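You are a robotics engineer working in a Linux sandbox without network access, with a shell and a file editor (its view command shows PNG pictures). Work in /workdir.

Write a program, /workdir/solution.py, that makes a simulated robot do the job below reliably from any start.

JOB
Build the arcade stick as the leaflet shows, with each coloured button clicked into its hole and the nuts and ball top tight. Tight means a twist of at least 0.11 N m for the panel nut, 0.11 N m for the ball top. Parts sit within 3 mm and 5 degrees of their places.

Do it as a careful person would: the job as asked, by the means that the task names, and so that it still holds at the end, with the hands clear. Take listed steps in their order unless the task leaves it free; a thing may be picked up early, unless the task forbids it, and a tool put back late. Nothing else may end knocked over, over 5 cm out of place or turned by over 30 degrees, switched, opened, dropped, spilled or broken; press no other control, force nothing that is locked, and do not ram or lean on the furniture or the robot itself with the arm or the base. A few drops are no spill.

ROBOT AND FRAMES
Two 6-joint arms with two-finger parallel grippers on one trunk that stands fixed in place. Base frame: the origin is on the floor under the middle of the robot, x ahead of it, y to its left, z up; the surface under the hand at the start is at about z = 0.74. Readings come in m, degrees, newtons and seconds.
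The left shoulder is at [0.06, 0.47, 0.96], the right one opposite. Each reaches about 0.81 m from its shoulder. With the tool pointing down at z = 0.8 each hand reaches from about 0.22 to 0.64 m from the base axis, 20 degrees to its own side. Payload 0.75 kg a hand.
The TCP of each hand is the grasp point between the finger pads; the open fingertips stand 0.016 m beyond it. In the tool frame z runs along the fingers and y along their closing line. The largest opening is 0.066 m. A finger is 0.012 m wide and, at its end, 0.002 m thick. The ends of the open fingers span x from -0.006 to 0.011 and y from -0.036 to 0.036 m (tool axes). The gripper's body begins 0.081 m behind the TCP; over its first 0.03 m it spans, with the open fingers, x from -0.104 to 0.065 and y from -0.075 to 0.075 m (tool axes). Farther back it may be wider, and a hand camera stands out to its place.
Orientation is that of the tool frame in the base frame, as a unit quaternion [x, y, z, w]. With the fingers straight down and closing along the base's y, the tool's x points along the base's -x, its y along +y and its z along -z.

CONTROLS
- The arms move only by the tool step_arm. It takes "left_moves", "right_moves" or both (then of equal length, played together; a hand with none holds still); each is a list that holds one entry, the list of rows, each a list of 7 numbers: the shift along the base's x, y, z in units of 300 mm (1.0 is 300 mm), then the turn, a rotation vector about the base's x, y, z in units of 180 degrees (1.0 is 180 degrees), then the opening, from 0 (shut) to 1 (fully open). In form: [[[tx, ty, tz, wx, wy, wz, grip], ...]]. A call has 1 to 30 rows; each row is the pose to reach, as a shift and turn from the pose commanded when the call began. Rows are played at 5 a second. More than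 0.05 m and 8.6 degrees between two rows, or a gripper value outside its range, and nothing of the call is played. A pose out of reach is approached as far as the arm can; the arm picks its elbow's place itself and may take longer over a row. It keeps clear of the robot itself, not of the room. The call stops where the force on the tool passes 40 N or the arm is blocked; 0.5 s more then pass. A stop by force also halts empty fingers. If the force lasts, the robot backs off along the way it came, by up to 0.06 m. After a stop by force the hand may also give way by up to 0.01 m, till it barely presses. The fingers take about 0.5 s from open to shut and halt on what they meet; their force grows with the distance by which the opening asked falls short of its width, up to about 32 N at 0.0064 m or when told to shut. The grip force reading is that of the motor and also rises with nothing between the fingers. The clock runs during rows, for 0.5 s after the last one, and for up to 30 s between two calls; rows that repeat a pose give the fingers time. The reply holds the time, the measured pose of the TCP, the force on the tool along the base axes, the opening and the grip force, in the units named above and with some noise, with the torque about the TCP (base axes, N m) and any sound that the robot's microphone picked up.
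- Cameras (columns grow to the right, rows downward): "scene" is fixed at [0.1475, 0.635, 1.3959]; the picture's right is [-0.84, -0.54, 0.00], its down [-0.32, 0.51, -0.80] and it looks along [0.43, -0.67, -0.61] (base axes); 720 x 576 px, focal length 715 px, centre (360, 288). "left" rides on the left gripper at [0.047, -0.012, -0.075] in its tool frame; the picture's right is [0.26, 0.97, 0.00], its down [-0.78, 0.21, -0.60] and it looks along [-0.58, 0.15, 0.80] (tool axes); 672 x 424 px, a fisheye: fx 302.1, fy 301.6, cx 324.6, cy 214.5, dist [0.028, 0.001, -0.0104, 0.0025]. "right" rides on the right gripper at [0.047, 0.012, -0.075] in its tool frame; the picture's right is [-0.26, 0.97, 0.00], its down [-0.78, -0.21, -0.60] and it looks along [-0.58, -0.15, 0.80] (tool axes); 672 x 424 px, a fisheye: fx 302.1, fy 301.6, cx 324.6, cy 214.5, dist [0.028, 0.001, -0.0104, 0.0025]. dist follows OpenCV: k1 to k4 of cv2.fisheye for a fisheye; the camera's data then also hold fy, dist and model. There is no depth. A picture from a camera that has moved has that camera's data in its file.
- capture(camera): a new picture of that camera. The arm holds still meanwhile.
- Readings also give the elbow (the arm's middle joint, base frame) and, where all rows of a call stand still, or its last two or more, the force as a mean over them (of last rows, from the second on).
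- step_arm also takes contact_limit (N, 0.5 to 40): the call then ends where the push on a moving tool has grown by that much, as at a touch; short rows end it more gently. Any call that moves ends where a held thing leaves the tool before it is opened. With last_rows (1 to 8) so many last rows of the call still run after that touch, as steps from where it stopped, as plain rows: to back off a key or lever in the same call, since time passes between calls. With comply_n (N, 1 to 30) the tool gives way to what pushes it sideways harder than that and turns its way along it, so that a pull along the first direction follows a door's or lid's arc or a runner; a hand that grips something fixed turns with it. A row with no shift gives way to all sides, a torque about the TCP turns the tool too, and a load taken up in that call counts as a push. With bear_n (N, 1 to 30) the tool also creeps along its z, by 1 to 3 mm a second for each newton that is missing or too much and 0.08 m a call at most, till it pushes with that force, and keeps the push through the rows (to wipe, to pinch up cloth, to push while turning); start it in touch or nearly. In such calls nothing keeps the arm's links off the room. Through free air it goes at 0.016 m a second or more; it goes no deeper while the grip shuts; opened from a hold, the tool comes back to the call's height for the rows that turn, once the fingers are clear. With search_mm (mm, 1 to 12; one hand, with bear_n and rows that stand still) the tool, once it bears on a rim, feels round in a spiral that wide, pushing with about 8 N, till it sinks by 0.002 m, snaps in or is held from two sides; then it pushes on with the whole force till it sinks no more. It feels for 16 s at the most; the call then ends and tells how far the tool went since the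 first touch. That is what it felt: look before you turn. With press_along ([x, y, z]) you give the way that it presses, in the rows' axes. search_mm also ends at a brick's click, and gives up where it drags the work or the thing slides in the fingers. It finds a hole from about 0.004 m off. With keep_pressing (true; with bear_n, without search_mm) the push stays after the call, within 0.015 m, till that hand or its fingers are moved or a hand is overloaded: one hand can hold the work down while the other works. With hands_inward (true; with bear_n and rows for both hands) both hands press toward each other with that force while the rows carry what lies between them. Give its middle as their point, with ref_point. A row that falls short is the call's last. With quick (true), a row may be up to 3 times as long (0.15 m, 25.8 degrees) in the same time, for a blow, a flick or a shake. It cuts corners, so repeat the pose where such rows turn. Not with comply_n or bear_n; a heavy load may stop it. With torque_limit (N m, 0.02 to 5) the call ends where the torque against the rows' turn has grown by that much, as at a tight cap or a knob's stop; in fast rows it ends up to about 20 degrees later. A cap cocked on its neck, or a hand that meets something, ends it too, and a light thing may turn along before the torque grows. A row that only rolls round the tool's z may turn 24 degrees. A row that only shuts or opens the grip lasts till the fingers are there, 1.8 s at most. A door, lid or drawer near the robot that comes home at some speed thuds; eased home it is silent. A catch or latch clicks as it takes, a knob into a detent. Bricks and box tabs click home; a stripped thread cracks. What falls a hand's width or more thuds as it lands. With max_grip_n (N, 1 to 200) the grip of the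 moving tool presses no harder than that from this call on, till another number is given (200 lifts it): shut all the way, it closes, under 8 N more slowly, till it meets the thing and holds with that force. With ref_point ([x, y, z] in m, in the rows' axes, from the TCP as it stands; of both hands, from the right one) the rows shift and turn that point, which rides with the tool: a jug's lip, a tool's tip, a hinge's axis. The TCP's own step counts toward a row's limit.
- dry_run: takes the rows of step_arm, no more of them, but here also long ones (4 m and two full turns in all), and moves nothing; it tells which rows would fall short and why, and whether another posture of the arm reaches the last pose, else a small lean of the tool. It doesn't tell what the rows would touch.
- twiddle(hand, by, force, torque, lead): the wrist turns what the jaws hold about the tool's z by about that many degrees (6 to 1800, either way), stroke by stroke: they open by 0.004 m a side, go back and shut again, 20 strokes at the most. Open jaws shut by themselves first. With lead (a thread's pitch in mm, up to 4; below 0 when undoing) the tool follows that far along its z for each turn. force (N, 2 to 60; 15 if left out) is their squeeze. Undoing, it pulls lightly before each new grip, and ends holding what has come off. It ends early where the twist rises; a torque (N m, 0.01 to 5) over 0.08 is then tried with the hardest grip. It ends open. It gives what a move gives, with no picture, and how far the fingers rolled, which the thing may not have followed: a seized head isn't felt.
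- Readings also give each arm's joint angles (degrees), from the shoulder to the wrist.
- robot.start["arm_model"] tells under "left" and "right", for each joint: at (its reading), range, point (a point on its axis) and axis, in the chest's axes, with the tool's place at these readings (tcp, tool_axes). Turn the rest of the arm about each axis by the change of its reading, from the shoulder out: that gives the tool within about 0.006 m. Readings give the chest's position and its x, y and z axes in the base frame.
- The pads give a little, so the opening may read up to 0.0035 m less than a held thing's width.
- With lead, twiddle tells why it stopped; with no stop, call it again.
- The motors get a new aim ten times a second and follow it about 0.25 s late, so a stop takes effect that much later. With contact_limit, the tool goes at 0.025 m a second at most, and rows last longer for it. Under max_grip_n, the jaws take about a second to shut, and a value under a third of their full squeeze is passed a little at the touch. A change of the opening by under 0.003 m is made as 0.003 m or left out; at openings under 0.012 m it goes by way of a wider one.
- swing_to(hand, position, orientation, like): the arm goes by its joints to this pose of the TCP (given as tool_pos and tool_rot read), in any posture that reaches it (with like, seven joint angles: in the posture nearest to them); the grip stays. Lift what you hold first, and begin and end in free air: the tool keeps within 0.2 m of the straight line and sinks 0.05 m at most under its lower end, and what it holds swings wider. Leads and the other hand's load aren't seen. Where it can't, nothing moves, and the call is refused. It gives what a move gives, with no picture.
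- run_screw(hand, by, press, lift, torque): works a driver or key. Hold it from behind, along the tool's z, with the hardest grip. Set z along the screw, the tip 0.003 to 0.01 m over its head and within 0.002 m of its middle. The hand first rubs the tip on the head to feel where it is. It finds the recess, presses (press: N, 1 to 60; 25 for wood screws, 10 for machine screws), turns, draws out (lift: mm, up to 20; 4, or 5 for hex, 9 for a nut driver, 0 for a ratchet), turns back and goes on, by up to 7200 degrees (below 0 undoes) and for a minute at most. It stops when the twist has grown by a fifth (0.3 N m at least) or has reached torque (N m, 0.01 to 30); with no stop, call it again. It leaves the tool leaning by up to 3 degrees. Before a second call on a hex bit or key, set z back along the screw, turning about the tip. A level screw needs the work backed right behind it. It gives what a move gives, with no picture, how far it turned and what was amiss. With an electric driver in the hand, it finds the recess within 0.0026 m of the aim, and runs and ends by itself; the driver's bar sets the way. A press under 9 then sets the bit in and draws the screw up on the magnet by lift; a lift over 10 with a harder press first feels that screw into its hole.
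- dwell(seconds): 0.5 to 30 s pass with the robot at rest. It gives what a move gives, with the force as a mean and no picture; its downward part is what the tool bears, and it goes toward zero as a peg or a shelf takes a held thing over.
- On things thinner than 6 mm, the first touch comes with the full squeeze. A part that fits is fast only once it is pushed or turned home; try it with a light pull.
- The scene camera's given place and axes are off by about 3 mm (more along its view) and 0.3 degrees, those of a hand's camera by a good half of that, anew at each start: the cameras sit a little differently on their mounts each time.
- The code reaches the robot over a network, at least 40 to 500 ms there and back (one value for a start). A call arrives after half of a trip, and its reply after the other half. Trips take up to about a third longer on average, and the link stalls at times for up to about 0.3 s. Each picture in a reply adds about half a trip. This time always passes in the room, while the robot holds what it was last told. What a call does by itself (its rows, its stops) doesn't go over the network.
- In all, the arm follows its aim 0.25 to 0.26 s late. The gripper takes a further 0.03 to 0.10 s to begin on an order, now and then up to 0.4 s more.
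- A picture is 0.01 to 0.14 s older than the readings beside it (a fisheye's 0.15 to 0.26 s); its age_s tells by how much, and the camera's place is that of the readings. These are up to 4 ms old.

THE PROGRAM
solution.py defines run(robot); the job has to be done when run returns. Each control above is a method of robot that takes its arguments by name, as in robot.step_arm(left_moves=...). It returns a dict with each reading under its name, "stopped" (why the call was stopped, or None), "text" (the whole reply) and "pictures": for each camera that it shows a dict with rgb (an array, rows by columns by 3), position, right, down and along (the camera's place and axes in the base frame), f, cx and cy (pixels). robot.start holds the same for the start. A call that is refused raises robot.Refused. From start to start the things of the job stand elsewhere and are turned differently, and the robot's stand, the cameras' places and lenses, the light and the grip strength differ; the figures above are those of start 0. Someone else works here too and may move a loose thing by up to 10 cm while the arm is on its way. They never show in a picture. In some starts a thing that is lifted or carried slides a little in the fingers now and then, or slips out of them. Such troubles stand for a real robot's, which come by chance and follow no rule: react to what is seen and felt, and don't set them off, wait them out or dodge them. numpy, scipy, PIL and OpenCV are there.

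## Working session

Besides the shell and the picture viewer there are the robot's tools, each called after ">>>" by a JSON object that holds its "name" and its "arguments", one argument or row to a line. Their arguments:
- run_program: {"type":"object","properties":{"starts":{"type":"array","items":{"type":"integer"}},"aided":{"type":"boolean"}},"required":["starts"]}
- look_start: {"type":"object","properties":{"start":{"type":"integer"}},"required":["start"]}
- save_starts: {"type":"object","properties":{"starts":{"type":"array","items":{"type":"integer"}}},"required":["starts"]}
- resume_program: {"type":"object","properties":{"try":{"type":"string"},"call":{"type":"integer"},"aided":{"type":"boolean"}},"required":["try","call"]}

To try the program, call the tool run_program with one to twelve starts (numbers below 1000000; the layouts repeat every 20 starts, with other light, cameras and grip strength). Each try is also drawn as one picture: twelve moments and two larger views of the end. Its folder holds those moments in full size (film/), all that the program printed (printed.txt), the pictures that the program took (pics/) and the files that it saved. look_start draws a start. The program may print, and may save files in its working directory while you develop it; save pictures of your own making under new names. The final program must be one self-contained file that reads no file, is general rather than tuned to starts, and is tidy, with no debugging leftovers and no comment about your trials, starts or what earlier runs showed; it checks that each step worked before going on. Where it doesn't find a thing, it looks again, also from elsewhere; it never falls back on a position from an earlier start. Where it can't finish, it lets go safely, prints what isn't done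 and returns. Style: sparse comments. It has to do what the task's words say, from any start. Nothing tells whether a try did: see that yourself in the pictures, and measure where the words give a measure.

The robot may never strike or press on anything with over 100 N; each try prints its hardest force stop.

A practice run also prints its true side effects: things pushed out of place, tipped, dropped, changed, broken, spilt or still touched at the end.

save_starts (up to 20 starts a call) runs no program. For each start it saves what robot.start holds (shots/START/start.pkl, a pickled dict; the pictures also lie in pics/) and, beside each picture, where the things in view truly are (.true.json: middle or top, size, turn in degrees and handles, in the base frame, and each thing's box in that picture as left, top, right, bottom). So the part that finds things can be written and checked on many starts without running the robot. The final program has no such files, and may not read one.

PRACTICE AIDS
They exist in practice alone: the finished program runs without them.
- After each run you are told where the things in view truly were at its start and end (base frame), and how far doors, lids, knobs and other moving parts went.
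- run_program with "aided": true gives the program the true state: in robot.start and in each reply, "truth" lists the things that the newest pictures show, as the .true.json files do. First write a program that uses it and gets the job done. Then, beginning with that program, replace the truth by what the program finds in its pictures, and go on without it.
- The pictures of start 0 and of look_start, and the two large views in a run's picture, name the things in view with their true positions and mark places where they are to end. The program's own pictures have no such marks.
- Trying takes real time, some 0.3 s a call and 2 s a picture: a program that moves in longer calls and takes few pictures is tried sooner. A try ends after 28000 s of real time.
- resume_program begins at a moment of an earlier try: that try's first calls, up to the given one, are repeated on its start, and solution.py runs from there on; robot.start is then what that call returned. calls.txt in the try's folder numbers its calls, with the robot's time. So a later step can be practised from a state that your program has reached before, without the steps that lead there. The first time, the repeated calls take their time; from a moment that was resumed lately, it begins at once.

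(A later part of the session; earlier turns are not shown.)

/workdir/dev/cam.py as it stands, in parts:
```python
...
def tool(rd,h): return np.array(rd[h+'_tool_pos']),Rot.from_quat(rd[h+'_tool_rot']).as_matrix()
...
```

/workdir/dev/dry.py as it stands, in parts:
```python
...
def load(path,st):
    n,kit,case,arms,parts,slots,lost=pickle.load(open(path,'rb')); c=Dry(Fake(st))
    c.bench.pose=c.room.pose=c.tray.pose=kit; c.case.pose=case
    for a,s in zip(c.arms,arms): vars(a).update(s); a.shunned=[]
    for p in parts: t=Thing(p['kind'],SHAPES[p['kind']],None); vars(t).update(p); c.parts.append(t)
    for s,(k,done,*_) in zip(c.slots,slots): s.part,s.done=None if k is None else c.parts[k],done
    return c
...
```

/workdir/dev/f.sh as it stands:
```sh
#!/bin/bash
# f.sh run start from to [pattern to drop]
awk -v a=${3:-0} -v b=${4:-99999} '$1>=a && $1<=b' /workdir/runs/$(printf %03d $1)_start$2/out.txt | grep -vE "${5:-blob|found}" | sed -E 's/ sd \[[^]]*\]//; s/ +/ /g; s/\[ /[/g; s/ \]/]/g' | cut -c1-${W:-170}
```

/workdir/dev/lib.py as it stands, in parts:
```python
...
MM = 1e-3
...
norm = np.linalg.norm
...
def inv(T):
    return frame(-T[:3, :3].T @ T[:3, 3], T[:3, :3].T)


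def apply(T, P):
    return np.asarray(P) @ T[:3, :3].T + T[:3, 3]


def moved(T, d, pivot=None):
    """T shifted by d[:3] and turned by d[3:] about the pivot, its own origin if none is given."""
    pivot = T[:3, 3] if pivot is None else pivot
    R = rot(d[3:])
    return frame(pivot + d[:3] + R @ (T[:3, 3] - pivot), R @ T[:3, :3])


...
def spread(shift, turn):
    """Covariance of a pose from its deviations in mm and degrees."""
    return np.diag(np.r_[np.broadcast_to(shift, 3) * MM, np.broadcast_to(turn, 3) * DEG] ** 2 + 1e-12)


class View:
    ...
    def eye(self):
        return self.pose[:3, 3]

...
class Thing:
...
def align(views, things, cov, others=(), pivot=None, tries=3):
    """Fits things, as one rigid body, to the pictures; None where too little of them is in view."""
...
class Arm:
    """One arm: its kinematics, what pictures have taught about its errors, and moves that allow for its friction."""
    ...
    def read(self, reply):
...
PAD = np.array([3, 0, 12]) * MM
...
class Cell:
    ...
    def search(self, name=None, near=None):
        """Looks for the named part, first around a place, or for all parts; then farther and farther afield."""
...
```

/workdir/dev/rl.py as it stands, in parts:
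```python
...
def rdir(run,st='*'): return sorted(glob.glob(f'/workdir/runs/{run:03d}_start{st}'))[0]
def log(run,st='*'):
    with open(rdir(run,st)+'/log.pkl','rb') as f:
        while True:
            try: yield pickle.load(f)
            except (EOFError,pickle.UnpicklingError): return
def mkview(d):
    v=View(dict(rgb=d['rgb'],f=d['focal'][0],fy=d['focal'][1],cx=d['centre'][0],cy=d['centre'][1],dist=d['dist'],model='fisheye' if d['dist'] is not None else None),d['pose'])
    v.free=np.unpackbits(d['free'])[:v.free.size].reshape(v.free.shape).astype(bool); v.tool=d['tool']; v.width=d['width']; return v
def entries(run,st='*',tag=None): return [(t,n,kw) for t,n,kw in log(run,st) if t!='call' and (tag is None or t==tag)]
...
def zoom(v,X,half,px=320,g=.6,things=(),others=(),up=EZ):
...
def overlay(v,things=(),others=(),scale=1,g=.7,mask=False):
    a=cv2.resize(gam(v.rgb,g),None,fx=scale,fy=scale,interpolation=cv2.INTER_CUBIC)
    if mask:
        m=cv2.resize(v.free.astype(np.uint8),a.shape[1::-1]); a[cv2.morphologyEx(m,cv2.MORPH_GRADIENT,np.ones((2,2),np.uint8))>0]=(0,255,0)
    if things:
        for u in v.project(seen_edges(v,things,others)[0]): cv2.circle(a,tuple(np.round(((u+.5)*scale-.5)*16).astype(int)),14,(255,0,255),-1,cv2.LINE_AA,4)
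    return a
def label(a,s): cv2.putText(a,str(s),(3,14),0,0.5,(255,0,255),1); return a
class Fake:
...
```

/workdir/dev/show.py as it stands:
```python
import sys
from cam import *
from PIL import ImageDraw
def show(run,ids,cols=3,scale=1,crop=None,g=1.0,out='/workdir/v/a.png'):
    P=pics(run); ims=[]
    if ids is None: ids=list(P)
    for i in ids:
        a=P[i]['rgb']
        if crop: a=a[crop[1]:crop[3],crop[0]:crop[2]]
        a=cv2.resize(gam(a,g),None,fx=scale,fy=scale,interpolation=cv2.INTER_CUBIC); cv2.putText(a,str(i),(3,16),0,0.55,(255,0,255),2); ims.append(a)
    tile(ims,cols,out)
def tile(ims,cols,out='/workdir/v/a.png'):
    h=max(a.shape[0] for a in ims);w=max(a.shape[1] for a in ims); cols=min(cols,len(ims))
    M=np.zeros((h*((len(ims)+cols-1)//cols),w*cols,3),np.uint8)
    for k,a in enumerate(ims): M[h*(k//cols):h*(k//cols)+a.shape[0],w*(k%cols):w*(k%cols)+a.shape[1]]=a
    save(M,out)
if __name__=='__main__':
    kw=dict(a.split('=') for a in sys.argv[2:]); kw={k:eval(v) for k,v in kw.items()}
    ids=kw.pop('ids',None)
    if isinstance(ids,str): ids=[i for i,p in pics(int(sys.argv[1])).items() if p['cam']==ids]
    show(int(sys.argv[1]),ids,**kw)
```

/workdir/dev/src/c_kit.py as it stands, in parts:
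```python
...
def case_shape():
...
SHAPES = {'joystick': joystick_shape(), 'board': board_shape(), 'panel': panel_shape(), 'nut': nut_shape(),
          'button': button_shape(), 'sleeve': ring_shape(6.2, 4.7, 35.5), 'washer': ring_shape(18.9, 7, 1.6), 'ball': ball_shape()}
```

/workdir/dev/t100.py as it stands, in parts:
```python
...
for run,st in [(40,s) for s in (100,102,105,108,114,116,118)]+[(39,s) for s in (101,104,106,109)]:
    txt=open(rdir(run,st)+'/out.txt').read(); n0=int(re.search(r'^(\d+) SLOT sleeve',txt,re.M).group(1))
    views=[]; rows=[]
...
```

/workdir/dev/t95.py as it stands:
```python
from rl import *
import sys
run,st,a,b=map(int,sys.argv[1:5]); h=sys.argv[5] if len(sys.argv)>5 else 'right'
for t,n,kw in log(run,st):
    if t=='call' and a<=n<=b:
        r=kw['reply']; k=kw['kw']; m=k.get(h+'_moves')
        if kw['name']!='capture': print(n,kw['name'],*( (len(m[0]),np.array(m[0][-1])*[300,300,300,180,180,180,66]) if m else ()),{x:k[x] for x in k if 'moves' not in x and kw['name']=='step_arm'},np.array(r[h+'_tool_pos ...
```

```bash
cd /workdir/dev; W=150 ./f.sh 43 135 0 1880 'blob|found|truth|refit' | grep -E 'SLOT|TROUBLE|>>|at pick|PLAN|STAGE|odd' | grep -v 'heard' | cut -c1-125 | sed -n 20,95p
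```

```text
560 >> step_arm stopped in row 5 (right hand): the torque grew by the amount asked; the commanded pose is now the measured on
577 SLOT nut [-64. 104.] clock 1680.2 real 1015 cpu 61 mem 573
577 PLAN nut [-81.1 -309.8 757.] t0 s0.70 right cost 1.33 lean 35
584 at pick err [0.93 0.09 -0.08 0.25 -0.01 0.19] -8.338543580188595e-05
686 >> step_arm stopped in row 5 (left hand): the torque grew by the amount asked; the commanded pose is now the measured one
701 >> step_arm stopped in row 5 (left hand): the torque grew by the amount asked; the commanded pose is now the measured one
719 SLOT nut [64. 104.] clock 2174.5 real 1310 cpu 71 mem 573
719 STAGE nut [-149.3 -314.9 755.2] t0 s0.58 right lean 0 -> nut [-145. -20. 753.6] t0 s0.58
728 at pick err [0.43 -1.11 -0.43 0.11 0.09 -0.09] -0.0004310338453455964
741 PLAN nut [-145.2 -20.4 753.6] t0 s0.58 left cost 0.63 lean 20
751 at pick err [-0.37 0.19 -0.04 -0.11 -0.05 0.05] -3.9548220590823746e-05
828 >> step_arm stopped in row 23 (left hand): the torque grew by the amount asked; the commanded pose is now the measured on
838 >> step_arm stopped in row 5 (left hand): the torque grew by the amount asked; the commanded pose is now the measured one
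856 SLOT blue button [20. 14.] clock 2676.0 real 1638 cpu 83 mem 573
856 PLAN blue button [-3.7 -353.8 753.7] t0 s0.66 right cost 0.89 lean 25
864 at pick err [-1.48 -1.44 -0.76 -0.31 0.32 -0.1] -0.0007639893974124012
921 SLOT red button [32. -20.] clock 2811.1 real 1713 cpu 86 mem 573
921 PLAN red button [-41. -236.4 765.] t0 s0.67 right cost 0.71 lean 20
928 at pick err [0.6 -0.72 0.14 -0.17 0.01 -0.25] 0.00013798873627168806
957 SLOT yellow button [32. -56.] clock 2880.8 real 1751 cpu 88 mem 573
957 PLAN yellow button [10.8 -236.4 766.2] t0 s0.71 right cost 0.42 lean 15
964 at pick err [-0.53 0.33 0.3 0.01 0.07 0.02] 0.0003011333427497265
989 SLOT white button [26. -92.] clock 2941.9 real 1784 cpu 90 mem 573
989 PLAN white button [-41.7 -182.4 766.3] t0 s0.69 right cost 0.23 lean 10
997 at pick err [0.46 -1.18 -0.88 0.17 0.02 -0.1] -0.0008849153815734256
1012 odd 39 45.17326304684182
1048 SLOT white button [-18. 14.] clock 3064.8 real 1841 cpu 93 mem 573
1048 PLAN white button [62.8 -236.4 765.8] t0 s0.68 right cost 0.54 lean 20
1057 at pick err [-0.71 -1.12 -2.21 -0.18 0.32 0.] -0.002214519399283965
1094 SLOT yellow button [-6. -20.] clock 3152.3 real 1896 cpu 95 mem 573
1094 PLAN yellow button [-145.8 -362.3 753.8] t0 s0.70 right cost 0.56 lean 15
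1097 odd 44 31.085572019543754
1108 at pick err [-5.01 -1.64 -1.27 0.5 1.01 0.02] -0.0012674272696955313
1251 TROUBLE the yellow button does not go into its place
1281 SLOT yellow button [-6. -20.] clock 3473.2 real 2074 cpu 102 mem 573
1281 PLAN yellow button [-146.8 -16.3 764.1] t0 s0.70 right cost 0.43 lean 15
1293 at pick err [-2.24 1.4 -0.87 1.89 -0.56 0.31] -0.0008672947631601646
1411 TROUBLE the yellow button does not go into its place
1438 SLOT yellow button [-6. -20.] clock 3746.8 real 2238 cpu 109 mem 573
1438 PLAN yellow button [-148. -17.9 764.2] t0 s0.70 right cost 0.43 lean 15
1449 at pick err [-1.7 2.36 -0.5 2.26 -0.58 0.03] -0.0005013025124364079
1566 TROUBLE the yellow button does not go into its place
1590 SLOT yellow button [-6. -20.] clock 4013.7 real 2393 cpu 115 mem 573
1590 PLAN yellow button [-145.8 -20.1 764.1] t0 s0.70 right cost 0.43 lean 15
1601 at pick err [-1.64 1.08 -2.41 1.67 -0.57 0.54] -0.002413266051133678
1652 SLOT blue button [-6. -56.] clock 4141.6 real 2456 cpu 117 mem 573
1652 PLAN blue button [53.6 -352.8 754.1] t0 s0.64 right cost 0.24 lean 10
1661 at pick err [-10.41 2.27 0.37 0.7 -1.52 0.16] 0.0003733156944997207
1695 SLOT red button [-12. -92.] clock 4226.8 real 2502 cpu 119 mem 573
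1695 PLAN red button [10.9 -290.5 765.5] t0 s0.66 right cost 0.12 lean 5
1704 at pick err [-9.06 0.14 0.43 0.78 -0.87 -0.16] 0.0004255636673915486
1754 SLOT sleeve [2. 70.] clock 4346.9 real 2559 cpu 123 mem 573
1767 PLAN sleeve [-163.7 -100.1 766.8] t0 s0.66 left cost 0.51 lean 20
1776 at pick err [-3.11 1.52 -2.2 0.5 0.16 0.] -0.002204016326476821
1782 odd 19 33.16031610019247
1830 SLOT washer [2.26 69.31] clock 4512.8 real 2634 cpu 125 mem 573
1830 PLAN washer [-167.5 -165.1 761.2] t0 s0.72 right cost 1.22 lean 35
1842 at pick err [-2.59 -1.49 -0.11 -1.84 -1.32 0.92] -0.00010908268993559123
1872 SLOT ball [2.26 69.31] clock 4603.8 real 2672 cpu 127 mem 573
1878 odd 16 43.38854164209976
```

```bash
cd /workdir/dev; W=150 ./f.sh 43 135 1048 1150 'blob|found|truth|refit|sink' | cut -c1-125 | head -75
```

```text
1048 SLOT white button [-18. 14.] clock 3064.8 real 1841 cpu 93 mem 573
1048 PLAN white button [62.8 -236.4 765.8] t0 s0.68 right cost 0.54 lean 20
1051 look right [63.01 -235.9 815.18] innov [-1.45 1.5 0.77 -0.27 -0.11 -0.23] n 155 sh 0.87 
1052 settle 0 [1.59 0.22 1.83 0.1 -0.06 0.23] [1.59 0.25 1.83]
1053 settle 1 [0.77 -0.35 -0.07 0.05 -0.12 0.09] [0.79 -0.34 -0.07]
1057 at pick err [-0.71 -1.12 -2.21 -0.18 0.32 0.] -0.002214519399283965
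1058 shut width 31.9 of 33.0 13.9
1060 look right [61.15 -237.54 810.5] innov [-0.84 0.77 0.66 -0.66 -0.36 -0.39] n 136 sh 0.86 
1063 look right [-31.78 13.45 845.49] innov [0.27 -0.07 0.33 -0.04 0.09 -0.1] n 304 sh 0.87 
1064 settle 0 [0.81 -1.53 2.33 0.14 -0.12 -0.2] [0.87 -1.47 2.34]
1065 settle 1 [-1.63 2.96 -1.56 -0.18 -0.13 0.03] [-1.57 2.88 -1.56]
1066 settle 2 [-0.15 -0.23 -0.19 -0.15 0.24 -0.05] [-0.27 -0.31 -0.2]
1067 look right [-28.93 14.27 835.46] innov [-0.17 -0.13 -0.1 -0.12 0.01 -0.08] n 297 sh 0.87 
1067 seat 0 off 0.15 [0.07 0.17 20.27 0.2 -0.26 0.03]
1075 look right [-29.68 11.65 856.66] innov [0.12 0.45 1.87 -0.01 0.1 -0.02] n 292 sh 0.86 
1075 sits [-0.8 -1.6 3.32 0.74 -0.4 -10.]
1078 settle 0 [0.55 -1.51 -5.72 -0.78 0.27 -0.02] [0.5 -1.68 -5.75]
1079 settle 1 [1.25 0.91 -4.86 -0.15 -0.16 -0.23] [1.28 0.88 -4.86]
1080 settle 2 [-1.32 -1.95 -5.89 -0.11 0.34 0.45] [-1.41 -1.96 -5.89]
1081 press [1.4 1.95 7.77] [-10.1 -11.3 19.9] 
1082 press [1.57 2.04 7.66] [-9.6 -10.5 23.5] 
1083 press [1.57 2.08 7.62] [-12.6 -13.9 24.5] 
1084 press [1.75 2.29 7.48] [-13. -13.8 29.8] 
1085 press [2.16 2.33 7.35] [-14.7 -15.8 32.1] 
1086 press [0.66 5.75 9.5] [1.2 1.5 2.9] 
1087 press [0.71 5.88 9.34] [1.1 3. 7.8] 
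1088 press [0.67 5.96 9.23] [0.2 0.3 10.5] 
1089 press [0.58 5.99 9.21] [-4.1 -3.7 9.7] 
1090 press [0.68 6.11 9.1] [-5.5 -5.3 12.9] 
1091 press [-0.34 6.48 -0.66] [0.4 0.8 4.4] 
1092 press [0.14 7. -0.8] [-2.2 0. 6.1] 
1093 >> step_arm None ['heard: snap']
1093 press [-0.18 7.12 -2.12] [-1.9 0.5 9.9] snap
1094 SLOT yellow button [-6. -20.] clock 3152.3 real 1896 cpu 95 mem 573
1094 PLAN yellow button [-145.8 -362.3 753.8] t0 s0.70 right cost 0.56 lean 15
1097 look right [-142.46 -359.1 842.] innov [0.08 -2.09 1.91 -0.19 0.38 0.23] n 258 sh 0.77 
1097 odd 44 31.085572019543754
1098 settle 0 [-2.73 -5.24 -37.65 -1.7 -0.67 0.02] [-2.59 -5.61 -37.66]
1108 at pick err [-5.01 -1.64 -1.27 0.5 1.01 0.02] -0.0012674272696955313
1109 shut width 31.9 of 33.0 13.8
1111 look right [-150.79 -361.42 836.52] innov [-1.66 0.09 -0.47 -0.01 -0.18 -0.12] n 209 sh 0.78 
1114 look right [-16.29 -11.31 881.93] innov [0.23 -0.37 0.53 0.04 0.33 -0.13] n 183 sh 0.91 
1115 settle 0 [-2.14 -4.53 -31.65 -1.96 1.29 -0.11] [-2.75 -5.46 -31.67]
1116 look right [-13.79 -13.61 865.81] innov [-0.03 0.02 0.06 -0.03 0.2 0.] n 216 sh 0.89 
1116 seat 0 off 5.82 [2.62 5.49 51.9 1.73 -1.34 0.18]
1117 settle 0 [0.85 -6. -30.44 -2.13 1.2 -0.24] [0.28 -7. -30.45]
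1117 seat 0 off 7.00 [-0.14 7.26 50.46 2.13 -1.2 0.24]
1118 settle 0 [0.59 -4.34 -30.61 -1.94 0.94 -0.24] [0.15 -5.25 -30.61]
1118 seat 0 off 5.25 [-0.03 5.48 50.62 1.94 -0.94 0.24]
1131 blocked [1.57 5.76 17.09 2.43 -1.27 0.1]
1132 settle 0 [0.59 -6.54 -30.89 -1.88 1.17 -0.03] [0.04 -7.42 -30.9]
1133 look right [-16.33 -11.52 864.78] innov [0.01 -0.19 0.04 -0.02 0.24 -0.05] n 229 sh 0.89 
1133 seat 1 off 6.82 [-0.33 6.82 50.79 0.05 -0.25 0.15]
1134 settle 0 [0.21 -6.24 -30.54 -1.92 1.06 -0.12] [-0.29 -7.14 -30.57]
1134 seat 1 off 7.14 [0.42 7.37 50.57 1.92 -1.06 0.12]
1135 settle 0 [-0.32 -6.28 -30.5 -2. 1.25 -0.09] [-0.9 -7.22 -30.53]
1135 seat 1 off 7.27 [1.05 7.46 50.54 2. -1.25 0.09]
1146 blocked [1.39 6.65 22.75 2.41 -1.58 0.12]
1147 settle 0 [-0.83 -7.38 -29.9 -2.18 1.1 -0.07] [-1.35 -8.41 -29.93]
1148 look right [-15.08 -11.45 863.84] innov [0.1 0.05 0.25 -0.06 0.19 0.01] n 223 sh 0.90 
1148 seat 2 off 8.93 [1.77 8.74 49.94 2.91 -1.41 0.03]
1149 settle 0 [1.84 -5.72 -26.24 -2.06 0.87 -0.15] [1.43 -6.69 -26.27]
1149 seat 2 off 6.84 [-1.29 6.55 46.27 2.06 -0.87 0.15]
1150 settle 0 [0.31 -6.13 -30.26 -2.29 1.25 -0.17] [-0.28 -7.21 -30.3]
1150 seat 2 off 7.22 [0.46 7.1 50.31 2.29 -1.25 0.17]
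```

```bash
cd /workdir/dev; python3 t95.py 43 135 1076 1096 | cut -c1-250; python3 - <<'E'
from rl import *
for t,n,kw in log(43,135):
    if t=='call' and n in (1085,1086): print(n,[l for l in kw['reply']['text'].split('\n') if not l.startswith(('left','right','chest'))], [k for k in kw['reply']])
E
```

```text
1076 step_arm 5 [-1.79  1.16 41.32  1.16 -0.6   0.15 37.7 ] {} [466.9   9.7 887.9] [49.4, 46.3, 0.0, 53.6, 1.2, 58.0, -1.9] 0.0378 [0.5, 0.7, -2.5] [0.12, -0.13, 0.01]
1077 step_arm 9 [  1.21  -0.36 -54.75   0.01  -0.27  -0.24   0.  ] {} [467.1   8.4 843.8] [49.3, 48.1, 0.0, 59.0, 1.0, 49.8, -1.9] 0.0 [-2.6, -4.1, -1.8] [0.09, -0.12, 0.03]
1078 step_arm 7 [ -0.47  -2.38 -22.77  -0.79   0.74  -0.09   0.  ] {} [467.7  11.1 841.4] [49.4, 48.1, 0.0, 59.9, 1.2, 47.8, -1.9] 0.0 [-1.7, -1.9, 14.5] [-0.32, 0.19, 0.0]
1079 step_arm 7 [ 0.55 -1.51 -5.72 -0.78  0.27 -0.02  0.  ] {} [467.    8.7 840.4] [49.3, 48.1, 0.0, 59.8, 1.3, 48.6, -2.2] 0.0 [-12.8, -13.8, 15.9] [-0.15, 0.09, 0.0]
1080 step_arm 7 [ 0.62  0.46 -1.28 -0.07 -0.08 -0.11  0.  ] {} [469.4  11.6 841.5] [49.5, 48.8, 0.0, 58.4, 0.4, 49.0, -1.0] 0.0 [-6.1, -6.9, 18.9] [-0.43, 0.33, 0.01]
1081 step_arm 3 [ 0.01 -0.05 -2.98 -0.   -0.   -0.01  0.  ] {} [469.5  11.6 841.4] [49.5, 48.7, 0.0, 58.7, 0.4, 48.7, -1.1] 0.0 [-10.1, -11.3, 19.9] [-0.39, 0.25, -0.03]
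1082 step_arm 3 [-0.   -0.07 -2.98 -0.   -0.   -0.01  0.  ] {} [469.7  11.7 841.3] [49.5, 48.6, 0.0, 58.8, 0.4, 48.5, -1.1] 0.0 [-9.6, -10.5, 23.5] [-0.52, 0.37, 0.04]
1083 step_arm 3 [-0.01 -0.08 -2.98 -0.   -0.   -0.01  0.  ] {} [469.7  11.7 841.3] [49.5, 48.5, 0.0, 59.1, 0.4, 48.1, -1.1] 0.0 [-12.6, -13.9, 24.5] [-0.51, 0.37, -0.02]
1084 step_arm 3 [-0.02 -0.09 -2.98 -0.   -0.   -0.01  0.  ] {} [469.9  11.9 841.2] [49.5, 48.5, 0.0, 59.3, 0.4, 47.8, -1.2] 0.0 [-13.0, -13.8, 29.8] [-0.58, 0.44, 0.02]
1085 step_arm 3 [-0.03 -0.1  -2.98 -0.   -0.   -0.01  0.  ] {} [470.3  11.9 841.1] [49.5, 48.5, 0.0, 59.3, 0.4, 47.6, -1.2] 0.0 [-14.7, -15.8, 32.1] [-0.68, 0.57, -0.02]
1086 step_arm 3 [-0.04 -0.11 -2.98 -0.   -0.   -0.01  0.  ] {} [468.8  15.3 843.3] [49.7, 48.3, 0.0, 59.3, 0.7, 47.2, -1.3] 0.0 [1.2, 1.5, 2.9] [-0.15, 0.09, -0.04]
1087 step_arm 3 [-0.06 -0.12 -2.98 -0.   -0.   -0.    0.  ] {} [468.9  15.4 843.2] [49.7, 48.1, 0.0, 59.9, 0.7, 46.5, -1.3] 0.0 [1.1, 3.0, 7.8] [-0.22, 0.11, -0.02]
1088 step_arm 3 [-0.06 -0.13 -2.98 -0.   -0.   -0.    0.  ] {} [468.9  15.5 843.1] [49.7, 48.0, 0.0, 60.1, 0.7, 46.3, -1.3] 0.0 [0.2, 0.3, 10.5] [-0.24, 0.15, 0.01]
1089 step_arm 3 [-0.07 -0.14 -2.98 -0.   -0.   -0.    0.  ] {} [468.8  15.5 843.1] [49.7, 48.0, 0.0, 60.1, 0.8, 46.2, -1.3] 0.0 [-4.1, -3.7, 9.7] [-0.21, 0.15, -0.05]
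1090 step_arm 3 [-0.08 -0.16 -2.98 -0.   -0.   -0.    0.  ] {} [468.9  15.6 843. ] [49.7, 48.0, 0.0, 60.1, 0.8, 46.1, -1.3] 0.0 [-5.5, -5.3, 12.9] [-0.33, 0.23, 0.03]
1091 step_arm 3 [-0.09 -0.17 -2.98 -0.   -0.   -0.    0.  ] {} [468.   15.9 833.3] [49.8, 48.8, 0.0, 60.6, 0.9, 44.9, -1.4] 0.0 [0.4, 0.8, 4.4] [-0.15, 0.14, 0.03]
1092 step_arm 3 [-0.07 -0.14 -2.98 -0.   -0.   -0.    0.  ] {} [468.5  16.4 833.2] [49.8, 48.8, 0.0, 60.7, 0.9, 44.6, -1.4] 0.0 [-2.2, 0.0, 6.1] [-0.12, 0.11, -0.01]
1093 step_arm 3 [-0.08 -0.15 -2.98 -0.   -0.   -0.    0.  ] {} [468.2  16.5 831.9] [49.8, 48.8, 0.0, 60.9, 0.9, 44.2, -1.4] 0.0 [-1.9, 0.5, 9.9] [-0.23, 0.23, -0.01]
1094 step_arm 7 [-0.03  5.07 71.78  1.72 -0.92  0.31  0.  ] {} [470.7  16.4 885.6] [49.5, 45.2, 0.0, 57.3, 1.3, 51.2, -1.8] 0.0 [0.9, 1.6, -1.4] [0.06, -0.08, -0.01]
1095 step_arm 4 [ 2.65  6.93 52.47  3.29 -2.34  0.09  0.  ] {} [473.   21.3 926.4] [49.6, 42.7, 0.0, 54.9, 1.5, 53.3, -1.7] 0.0 [1.3, 1.0, -1.9] [0.07, -0.12, -0.01]
1096 step_arm 25 [-110.94 -392.26 -111.51  -17.31   -2.44   57.92   42.  ] {} [ 360.5 -367.9  841.3] [8.3, 8.4, 0.0, 127.6, 23.4, 46.3, -118.6] 0.042 [-3.1, -0.4, 0.9] [0.01, -0.11, -0.07]
1085 ['clock: 3137.1'] ['stopped', 'text', 'clock', 'left_tool_pos', 'left_tool_rot', 'left_wrist_force', 'left_ft_torque', 'left_gripper_width', 'left_grasp_force', 'left_joint angles', 'left_elbow', 'right_tool_pos', 'right_tool_rot', 'right_wrist_force', 'right_ft_torque', 'right_gripper_width', 'right_grasp_force', 'right_joint angles', 'right_elbow', "right joints allow a turn about the tool's z of", 'chest position', 'chest axes']
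1086 ['clock: 3139.1'] ['stopped', 'text', 'clock', 'left_tool_pos', 'left_tool_rot', 'left_wrist_force', 'left_ft_torque', 'left_gripper_width', 'left_grasp_force', 'left_joint angles', 'left_elbow', 'right_tool_pos', 'right_tool_rot', 'right_wrist_force', 'right_ft_torque', 'right_gripper_width', 'right_grasp_force', 'right_joint angles', 'right_elbow', "right joints allow a turn about the tool's z of", 'chest position', 'chest axes']
```

```bash
cd /workdir/dev; W=150 ./f.sh 43 135 1067 1075 'blob|found|truth' | cut -c1-125; python3 - <<'E'
from rl import *
ims=[]
for t,n,kw in entries(43,135):
    if t=='look' and n in (1067,1075):
        v=mkview(kw['view']); ims.append(overlay(v,scale=1)[:, 100:560]); X=apply(kw['case'],np.array([-18,14,810])*MM); ims.append(zoom(v,X,.035,424))
tile(ims,2)
E
```

```text
1067 look right [-28.93 14.27 835.46] innov [-0.17 -0.13 -0.1 -0.12 0.01 -0.08] n 297 sh 0.87 
1067 refit button [-0.11 -0.04 0.12 0.07 -0.02 -0.] n 90 sh 0.75 -> [-27.51 16.02 800.27]
1067 seat 0 off 0.15 [0.07 0.17 20.27 0.2 -0.26 0.03]
1068 sink [-28.78 14.16 832.22] lag -0.2 [-0.5 0.5 1.3]
1069 sink [-28.79 14.28 830.61] lag 1.2 [-1.9 -3. 6.1]
1070 sink [-29.29 13.53 829.] lag 2.4 [-6.1 -6.1 9.2]
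1071 sink [-30.06 12.63 825.63] lag 1.7 [-3.7 -3.6 11.2]
1072 sink [-30.1 12.71 824.62] lag 3.4 [-4.1 -4.1 12.4]
1075 look right [-29.68 11.65 856.66] innov [0.12 0.45 1.87 -0.01 0.1 -0.02] n 292 sh 0.86 
1075 refit button [-0.92 -1.79 -3.18 0.7 -0.46 0.] n 73 sh 0.49 -> [-28.38 14.25 783.32]
1075 sits [-0.8 -1.6 3.32 0.74 -0.4 -10.]
```

View /workdir/v/a.png

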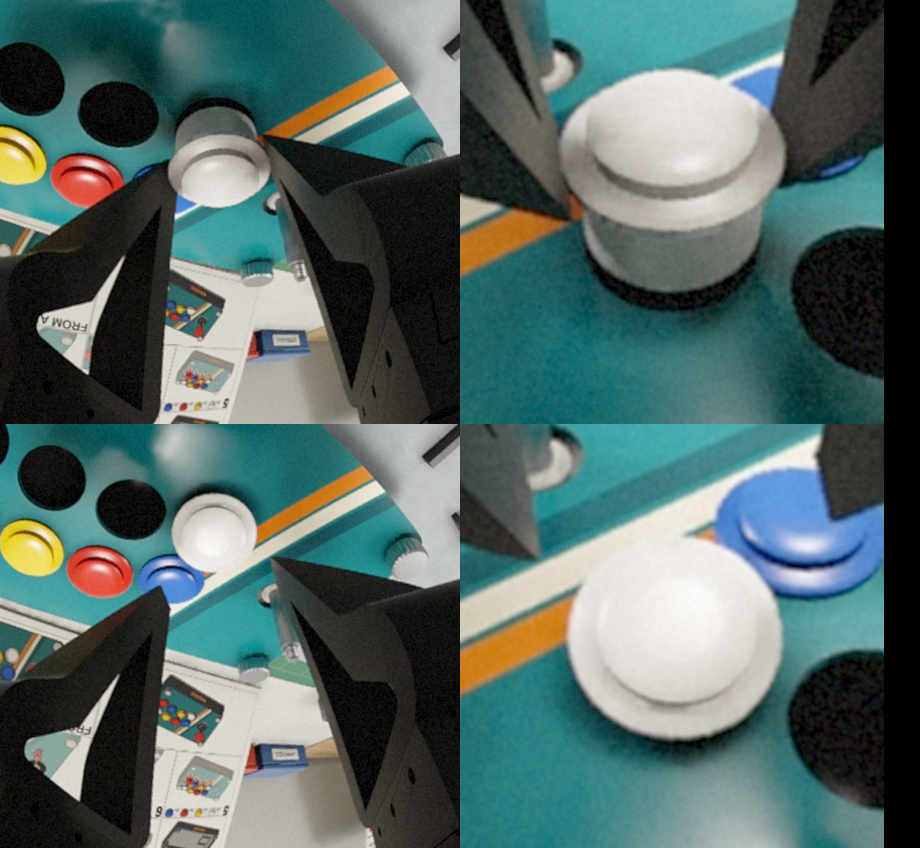

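```bash
cd /workdir/dev; W=150 ./f.sh 43 130 1358 1446 'blob|found|truth' | grep look | cut -c1-125; python3 - <<'E'
from rl import *
ims=[]
for t,n,kw in entries(43,130):
    if t=='look' and n in (1361,1364,1384,1394):
        v=mkview(kw['view']); parts=[Thing(p[0],SHAPES[p[0]],p[1]) for p in kw['parts']]
        m=[Thing('case',case_shape(),kw['case'])]+[p for p in parts if p.kind=='panel']
        ims.append(label(overlay(v,m,[p for p in parts if p.kind!='panel'],scale=1),n))
tile(ims,2)
E
```

```text
1358 look right [-160.05 -235.54 802.94] innov [-0.01 1.66 -0.05 -0.15 0.14 0.] n 120 sh 0.77 
1361 look right [-8.58 67.15 882.7] innov [-0.57 -1.4 -0.56 0.03 0.05 -0.12] n 96 sh 0.90 
1364 look right [-3.92 68.44 875.81] innov [0.14 2.83 -1.61 -0.11 0.24 0.38] n 96 sh 0.86 
1384 look right [-8.4 64.84 877.44] innov [-0.47 -3.67 0.98 -0.04 0.1 -0.23] n 110 sh 0.83 
1394 look right [-6.39 67.39 874.16] innov [-0.28 1.17 -2.21 -0.19 0.22 0.22] n 91 sh 0.92 
1410 look right [-7.83 68.15 877.46] innov [1. -2.77 0.29 -0.13 -0.05 -0.28] n 108 sh 0.86 
1420 look right [-6.2 67.27 876.3] innov [0.42 2.17 -1.98 -0.19 0.2 0.27] n 95 sh 0.90 
1445 look right [-9.61 61.53 902.89] innov [-1.48 -6.3 2.17 -0.1 0.07 -0.52] n 124 sh 0.79 
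```

View /workdir/v/a.png

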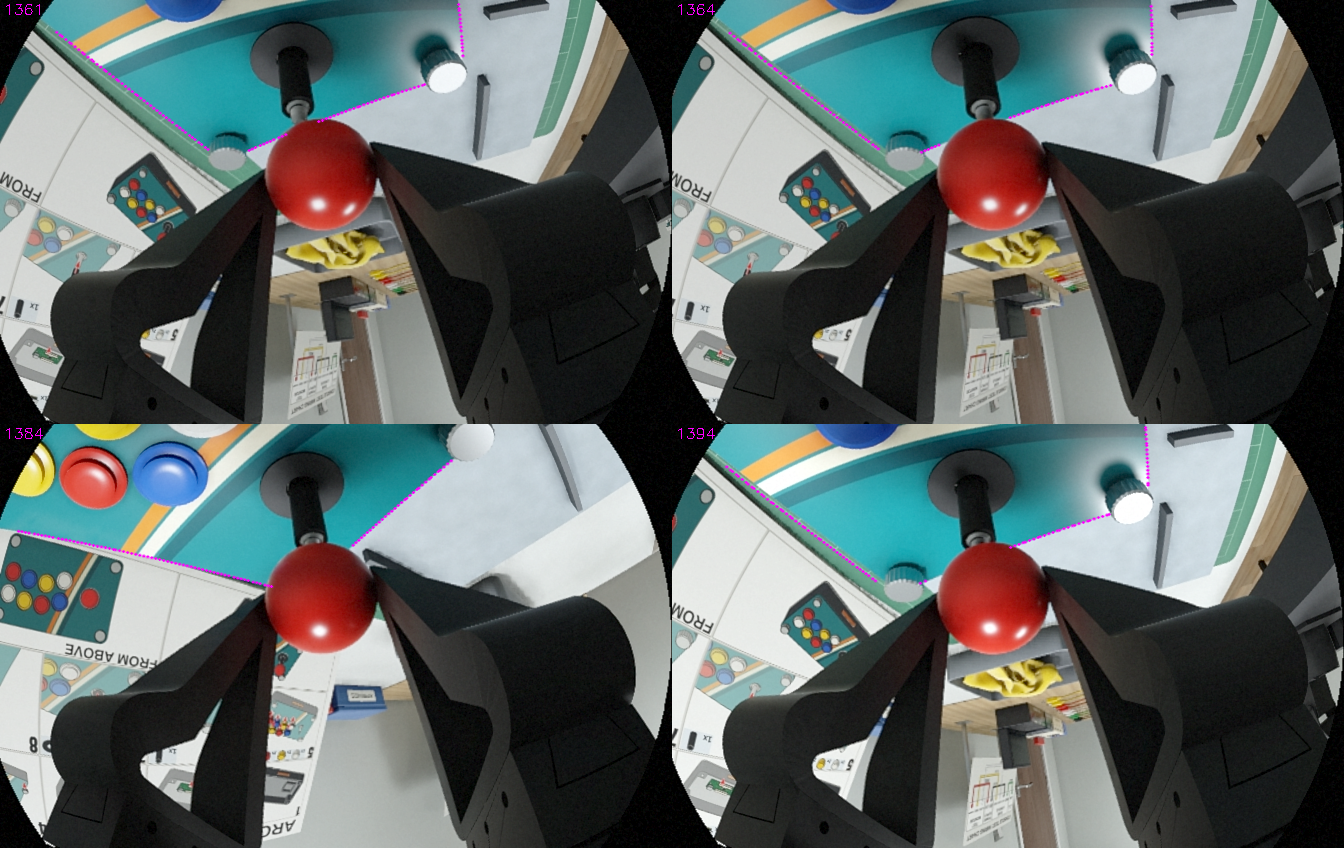

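```bash
cd /workdir/dev; cat > t102.py <<'E'
from rl import *
import re,sys
run,st=map(int,sys.argv[1:3]); txt=open(rdir(run,st)+'/out.txt').read(); n0=int(re.search(r'^(\d+) SLOT '+(sys.argv[3] if len(sys.argv)>3 else 'ball'),txt,re.M).group(1))
C0=None; k=0
for t,n,kw in log(run,st):
    if t=='call': r=kw['reply']
    if t=='look' and n>n0:
        v=mkview(kw['view']); C=kw['case']; C0=C if C0 is None else C0
        if norm((v.tool[:3,3]-apply(C,(.002,.07,0)))[:2])>.03 or not .03<v.width<.04: continue
        parts=[Thing(p[0],SHAPES[p[0]],p[1]) for p in kw['parts']]; fitted=[p for p,q in zip(parts,kw['parts']) if q[3]]; s=''
        v.pose=v.tool@Arm(Fake(st),kw['hand']).mount if 0 else v.pose
        mount=inv(v.tool)@v.pose
        for kinds in (('panel',),('panel','sleeve'),('panel','sleeve','nut','button'),('panel','sleeve','nut','button','washer')):
            m=[Thing('case',case_shape(),C)]+[p for p in fitted if p.kind in kinds]
            f=align([v],m,spread((3,3,2),.4),[p for p in parts if p not in m],v.tool[:3,3],6)
            b=[p for p in parts if p.kind=='ball'][0]
            if kinds==('panel',): g=align([v],[b],spread(3,0),[p for p in parts if p is not b],b.middle); cen=b.middle+g.d[:3]
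            X=apply(inv(moved(np.eye(4),f.d,f.pivot)),cen)
            s+=' %s n%d %.2f'%(str((apply(C0@inv(C),X)*1e3-np.array(r[kw['hand']+'_tool_pos'])*1e3).round(1)),f.count,f.share)
        print(n,kw['hand'][0],re.sub(' +',' ',s)); k+=1
        if k>8: break
E
python3 t102.py 43 130; python3 t102.py 43 135 | head -7; python3 t102.py 43 123; python3 t102.py 40 116 | head -6
```

```text
Traceback (most recent call last):
  File "/workdir/dev/t102.py", line 19, in <module>
    s+=' %s n%d %.2f'%(str((apply(C0@inv(C),X)*1e3-np.array(r[kw['hand']+'_tool_pos'])*1e3).round(1)),f.count,f.share)
                                                            ~^^^^^^^^^^^^^^^^^^^^^^^^
KeyError: 'right_tool_pos'
Traceback (most recent call last):
  File "/workdir/dev/t102.py", line 19, in <module>
    s+=' %s n%d %.2f'%(str((apply(C0@inv(C),X)*1e3-np.array(r[kw['hand']+'_tool_pos'])*1e3).round(1)),f.count,f.share)
                                                            ~^^^^^^^^^^^^^^^^^^^^^^^^
KeyError: 'right_tool_pos'
Traceback (most recent call last):
  File "/workdir/dev/t102.py", line 19, in <module>
    s+=' %s n%d %.2f'%(str((apply(C0@inv(C),X)*1e3-np.array(r[kw['hand']+'_tool_pos'])*1e3).round(1)),f.count,f.share)
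                                                            ~^^^^^^^^^^^^^^^^^^^^^^^^
KeyError: 'right_tool_pos'
Traceback (most recent call last):
  File "/workdir/dev/t102.py", line 19, in <module>
    s+=' %s n%d %.2f'%(str((apply(C0@inv(C),X)*1e3-np.array(r[kw['hand']+'_tool_pos'])*1e3).round(1)),f.count,f.share)
                                                            ~^^^^^^^^^^^^^^^^^^^^^^^^
KeyError: 'left_tool_pos'
```

```bash
cd /workdir/dev; python3 - <<'E'
s=open('t102.py').read()
s=s.replace("if t=='call': r=kw['reply']","if t=='call' and kw['name']!='capture': r=kw['reply']")
s=s.replace("v.pose=v.tool@Arm(Fake(st),kw['hand']).mount if 0 else v.pose","v.pose=v.tool@M[kw['hand']]")
s=s.replace("C0=None; k=0","C0=None; k=0; M={a['name']:a['mount'] for a in pickle.load(open(glob.glob(rdir(run,st)+'/ck_*')[0],'rb'))[3]}")
open('t102.py','w').write(s)
E
python3 t102.py 43 130; python3 t102.py 43 135 | head -7; python3 t102.py 43 123; python3 t102.py 40 116 | head -6
```

```text
1361 r  [-0.5 10.3 -8.4] n95 0.89 [-0.5 10.7 -8.5] n138 0.83 [-0.6 10.3 -8.4] n237 0.66 [-0.6 10.5 -8.4] n296 0.66
1364 r  [ -1. 15.6 -11.3] n126 0.73 [ 0.1 11.1 -8.1] n143 0.82 [ 0. 10.8 -7.9] n236 0.65 [ 0.1 11.2 -8.1] n297 0.64
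1384 r  [-2.9 11.2 -3. ] n132 0.80 [ 0.6 15. -6.7] n132 0.81 [-1. 13.6 -5.3] n328 0.73 [-0.9 13.8 -5.3] n385 0.70
1394 r  [ 0. 10.8 -8. ] n91 0.90 [ 0. 11. -8.1] n116 0.83 [-0.2 10.4 -8.1] n214 0.66 [-0.1 10.8 -8. ] n277 0.66
1410 r  [-2.8 11.6 -3.2] n134 0.80 [ 1.2 14.7 -6.6] n165 0.75 [-1.6 13.6 -5.2] n316 0.70 [-1.4 13.9 -5.3] n372 0.68
1420 r  [ -1.3 15.7 -11.8] n93 0.89 [ 1.2 10.6 -8. ] n114 0.79 [-0.3 10.2 -8.4] n212 0.63 [-0. 10.5 -8.2] n266 0.60
1445 r  [ 4.3 13.5 -36.9] n130 0.76 [ 5.3 13.3 -37.1] n135 0.75 [ 6. 15.3 -39.1] n255 0.73 [ 6.4 15.5 -39.3] n301 0.73
1908 r  [ -6.9 5.3 -15.1] n96 0.83 [ -7.2 5.6 -15. ] n131 0.77 [ -7.3 5.7 -15.1] n201 0.60 [ -7.4 5.5 -15. ] n259 0.58
1910 r  [ -7.3 5.3 -14.8] n97 0.87 [ -7.4 5.5 -14.8] n148 0.81 [ -7.4 5.7 -14.8] n216 0.61 [ -7.5 5.6 -14.8] n281 0.61
1928 r  [-20.9 3.1 -36.9] n72 0.98 [-10.5 3.1 -37. ] n111 0.85 [-10.4 3.3 -37.3] n124 0.78 [-10.4 3.3 -37.3] n137 0.71
2008 l  [-4.5 1.6 -7.9] n55 0.94 [-6.3 1.5 -7.8] n90 0.83 [-4.5 1.5 -8.1] n322 0.70 [-4.6 1.4 -8.1] n380 0.63
2017 l  [-4.6 1.5 -8.2] n57 0.90 [-6.5 1.1 -7.8] n78 0.88 [-4.7 1.2 -8.1] n303 0.71 [-4.7 1.2 -8. ] n357 0.64
2027 l  [ -5.7 1.8 -10.1] n94 0.88 [ -5.3 2. -10. ] n124 0.81 [ -5.4 2.1 -10.5] n215 0.75 [ -5.3 2.1 -10.5] n272 0.64
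2030 l  [-4.6 1.3 -8.2] n57 0.89 [-6.8 0.9 -7.8] n78 0.88 [-4.9 1. -8.2] n300 0.71 [-4.9 1. -8.2] n360 0.64
1343 r  [-0. 2.4 -1.3] n93 0.86 [ 0.1 2.5 -1.3] n148 0.81 [ 0.1 2.6 -1.3] n211 0.64 [ 0.2 2.7 -1.4] n263 0.62
1352 r  [-0.1 2.3 -1.2] n93 0.84 [-0.1 2.5 -1.3] n146 0.79 [-0. 2.5 -1.2] n216 0.62 [ 0.4 4.6 -2.7] n269 0.61
1377 r  [ 7.8 0.2 -38.2] n81 0.84 [ 8.9 -1. -37.7] n116 0.72 [ 9.3 -0.5 -38.2] n165 0.64 [ 8.6 -0.7 -38.1] n190 0.62
1673 l  [ 3.2 -3.6 -11.7] n67 0.99 [ 2.6 -3.2 -12.2] n109 0.88 [ 2.3 -3.3 -12.2] n458 0.73 [ 2.4 -3.3 -12.2] n515 0.70
1678 l  [ 3.5 -3.6 -11.5] n66 0.97 [ 2.8 -3.2 -11.9] n103 0.87 [ 2.6 -3.4 -11.8] n493 0.72 [ 2.4 -3.4 -11.8] n553 0.70
1685 l  [ 1.3 -7.4 -11. ] n136 0.81 [ 1.3 -7. -11.8] n174 0.67 [ 2. -7.1 -11.9] n403 0.64 [ 3.1 -6.8 -11.6] n451 0.63
1695 l  [ 3.3 -3.3 -11.9] n65 0.93 [ 3.5 -3.4 -11.9] n99 0.85 [ 2.3 -3.3 -12.2] n486 0.71 [ 2.2 -3.3 -12.2] n546 0.70
1709 l  [ 1. -7.2 -11.1] n139 0.81 [ 0.9 -7. -11.4] n175 0.68 [ 1.7 -7. -11.9] n387 0.64 [ 3.1 -6.4 -11.4] n435 0.64
1719 l  [ 3.4 -3.6 -11.7] n67 0.91 [ 4.1 -3.2 -12.1] n106 0.83 [ 2.3 -3.5 -12. ] n489 0.70 [ 2.3 -3.5 -12. ] n543 0.69
```

```bash
cd /workdir/dev; cat > t103.py <<'E'
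from rl import *
import re,sys,time
def go(run,st):
    txt=open(rdir(run,st)+'/out.txt').read(); M={a['name']:a['mount'] for a in pickle.load(open(glob.glob(rdir(run,st)+'/ck_*')[0],'rb'))[3]}
    slots=[(int(a),b) for a,b in re.findall(r'^(\d+) SLOT (?:\w+ )?(\w+) \[',txt,re.M)]; R={}; k=0
    for t,n,kw in log(run,st):
        if t!='look': continue
        stage=([b for a,b in slots if a<n] or ['x'])[-1]
        if stage not in('nut','button','sleeve','washer','ball') or norm((kw['view']['tool'][:3,3]-kw['case'][:3,3])[:2])>.15: continue
        k+=1
        if stage in('nut','button') and k%3 or n>2100: continue
        v=mkview(kw['view']); C=kw['case']; v.pose=v.tool@M[kw['hand']]
        parts=[Thing(p[0],SHAPES[p[0]],p[1]) for p in kw['parts']]; fitted=[p for p,q in zip(parts,kw['parts']) if q[3]]; o=[]
        for kinds in (('panel',),('panel','sleeve','nut','button')):
            m=[Thing('case',case_shape(),C)]+[p for p in fitted if p.kind in kinds]; t0=time.time()
            f=align([v],m,spread(2.5,.45),[p for p in parts if p not in m],apply(v.tool,PAD),6)
            o+=[*(f.d[:3]*1e3),f.share,f.count,time.time()-t0] if f else [np.nan]*6
        R.setdefault('top' if stage in('sleeve','washer','ball') else stage,[]).append(o)
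    for s,a in R.items():
        a=np.array(a); e=norm(a[:,:3],axis=1),norm(a[:,6:9],axis=1); d=a[:,6:9]-a[:,:3]
        print(st,s,len(a),'innov med %.1f %.1f  p90 %.1f %.1f'%(*np.nanmedian(e,axis=1),*np.nanpercentile(e,90,axis=1)),'share min %.2f %.2f med %.2f'%(np.nanmin(a[:,3]),np.nanmin(a[:,9]),np.nanmedian(a[:,9])),'diff',np.nanmedian(d,axis=0),'p90 %.1f'%np.nanpercentile(norm(d,axis=1),90),'t %.2f'%np.nanmean(a[:,11]),flush=True)
for st in map(int,sys.argv[2:]): go(int(sys.argv[1]),st)
E
(python3 t103.py 43 123 130 131 133 > o1.txt & python3 t103.py 43 135 137 139 120 > o2.txt; wait); cat o1.txt o2.txt
```

```text
123 nut 18 innov med 0.7 0.7  p90 2.2 1.9 share min 0.66 0.66 med 0.73 diff [0. 0. 0.] p90 0.3 t 0.18
123 button 10 innov med 0.3 0.4  p90 0.5 0.5 share min 0.73 0.69 med 0.73 diff [-0.02  0.01  0.06] p90 0.3 t 0.25
123 top 25 innov med 0.5 0.7  p90 1.1 1.2 share min 0.75 0.60 med 0.69 diff [-0.11  0.16  0.09] p90 1.0 t 0.18
130 nut 17 innov med 0.7 0.7  p90 1.3 1.3 share min 0.61 0.60 med 0.79 diff [0. 0. 0.] p90 0.1 t 0.16
130 button 11 innov med 0.4 0.5  p90 1.4 1.4 share min 0.79 0.70 med 0.76 diff [0.   0.06 0.06] p90 0.2 t 0.28
130 top 78 innov med 0.6 0.6  p90 1.8 1.6 share min 0.73 0.62 med 0.71 diff [ 0.16 -0.09  0.28] p90 1.5 t 0.21
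131 nut 19 innov med 0.8 0.8  p90 2.4 2.6 share min 0.62 0.62 med 0.76 diff [0. 0. 0.] p90 0.4 t 0.17
131 button 12 innov med 0.4 0.4  p90 0.8 0.7 share min 0.73 0.66 med 0.78 diff [0.   0.04 0.  ] p90 0.3 t 0.24
131 top 25 innov med 0.8 0.8  p90 1.4 1.3 share min 0.66 0.59 med 0.66 diff [-0.2   0.11  0.06] p90 1.5 t 0.20
133 nut 21 innov med 1.0 1.1  p90 3.2 3.2 share min 0.58 0.58 med 0.67 diff [0. 0. 0.] p90 0.5 t 0.22
133 button 11 innov med 0.6 0.5  p90 1.2 1.2 share min 0.68 0.60 med 0.72 diff [0.01 0.01 0.03] p90 0.3 t 0.26
133 top 37 innov med 0.6 1.0  p90 1.4 1.7 share min 0.69 0.55 med 0.64 diff [-0.07  0.16  0.11] p90 1.3 t 0.19
135 nut 19 innov med 1.0 0.9  p90 1.8 1.7 share min 0.61 0.61 med 0.75 diff [0. 0. 0.] p90 0.2 t 0.17
135 button 23 innov med 0.4 0.5  p90 0.6 0.6 share min 0.79 0.66 med 0.74 diff [ 0.03 -0.01  0.15] p90 0.3 t 0.25
135 top 43 innov med 0.7 0.8  p90 2.5 2.5 share min 0.54 0.54 med 0.68 diff [0.03 0.02 0.12] p90 1.0 t 0.20
137 nut 20 innov med 0.7 0.9  p90 1.8 1.8 share min 0.59 0.59 med 0.72 diff [0. 0. 0.] p90 0.3 t 0.18
137 button 12 innov med 0.6 0.5  p90 1.0 1.3 share min 0.68 0.63 med 0.69 diff [-0.01  0.01  0.06] p90 0.4 t 0.35
137 top 31 innov med 0.6 0.7  p90 1.3 1.7 share min 0.70 0.61 med 0.64 diff [-0.2   0.04  0.11] p90 1.5 t 0.24
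139 nut 19 innov med 0.7 0.7  p90 1.9 1.9 share min 0.63 0.63 med 0.80 diff [0. 0. 0.] p90 0.1 t 0.15
139 button 10 innov med 0.4 0.5  p90 1.0 1.0 share min 0.80 0.74 med 0.77 diff [-0.02  0.03  0.09] p90 0.3 t 0.26
139 top 25 innov med 0.7 0.6  p90 1.3 1.2 share min 0.70 0.57 med 0.66 diff [-0.27  0.12  0.1 ] p90 1.2 t 0.21
120 nut 20 innov med 1.0 1.0  p90 3.7 3.7 share min 0.63 0.63 med 0.78 diff [0. 0. 0.] p90 0.1 t 0.21
120 button 12 innov med 0.4 0.5  p90 1.0 1.1 share min 0.59 0.59 med 0.72 diff [-0.01 -0.    0.04] p90 0.3 t 0.22
120 top 32 innov med 0.7 0.9  p90 1.3 1.4 share min 0.62 0.56 med 0.66 diff [-0.11  0.05  0.13] p90 1.4 t 0.19
```

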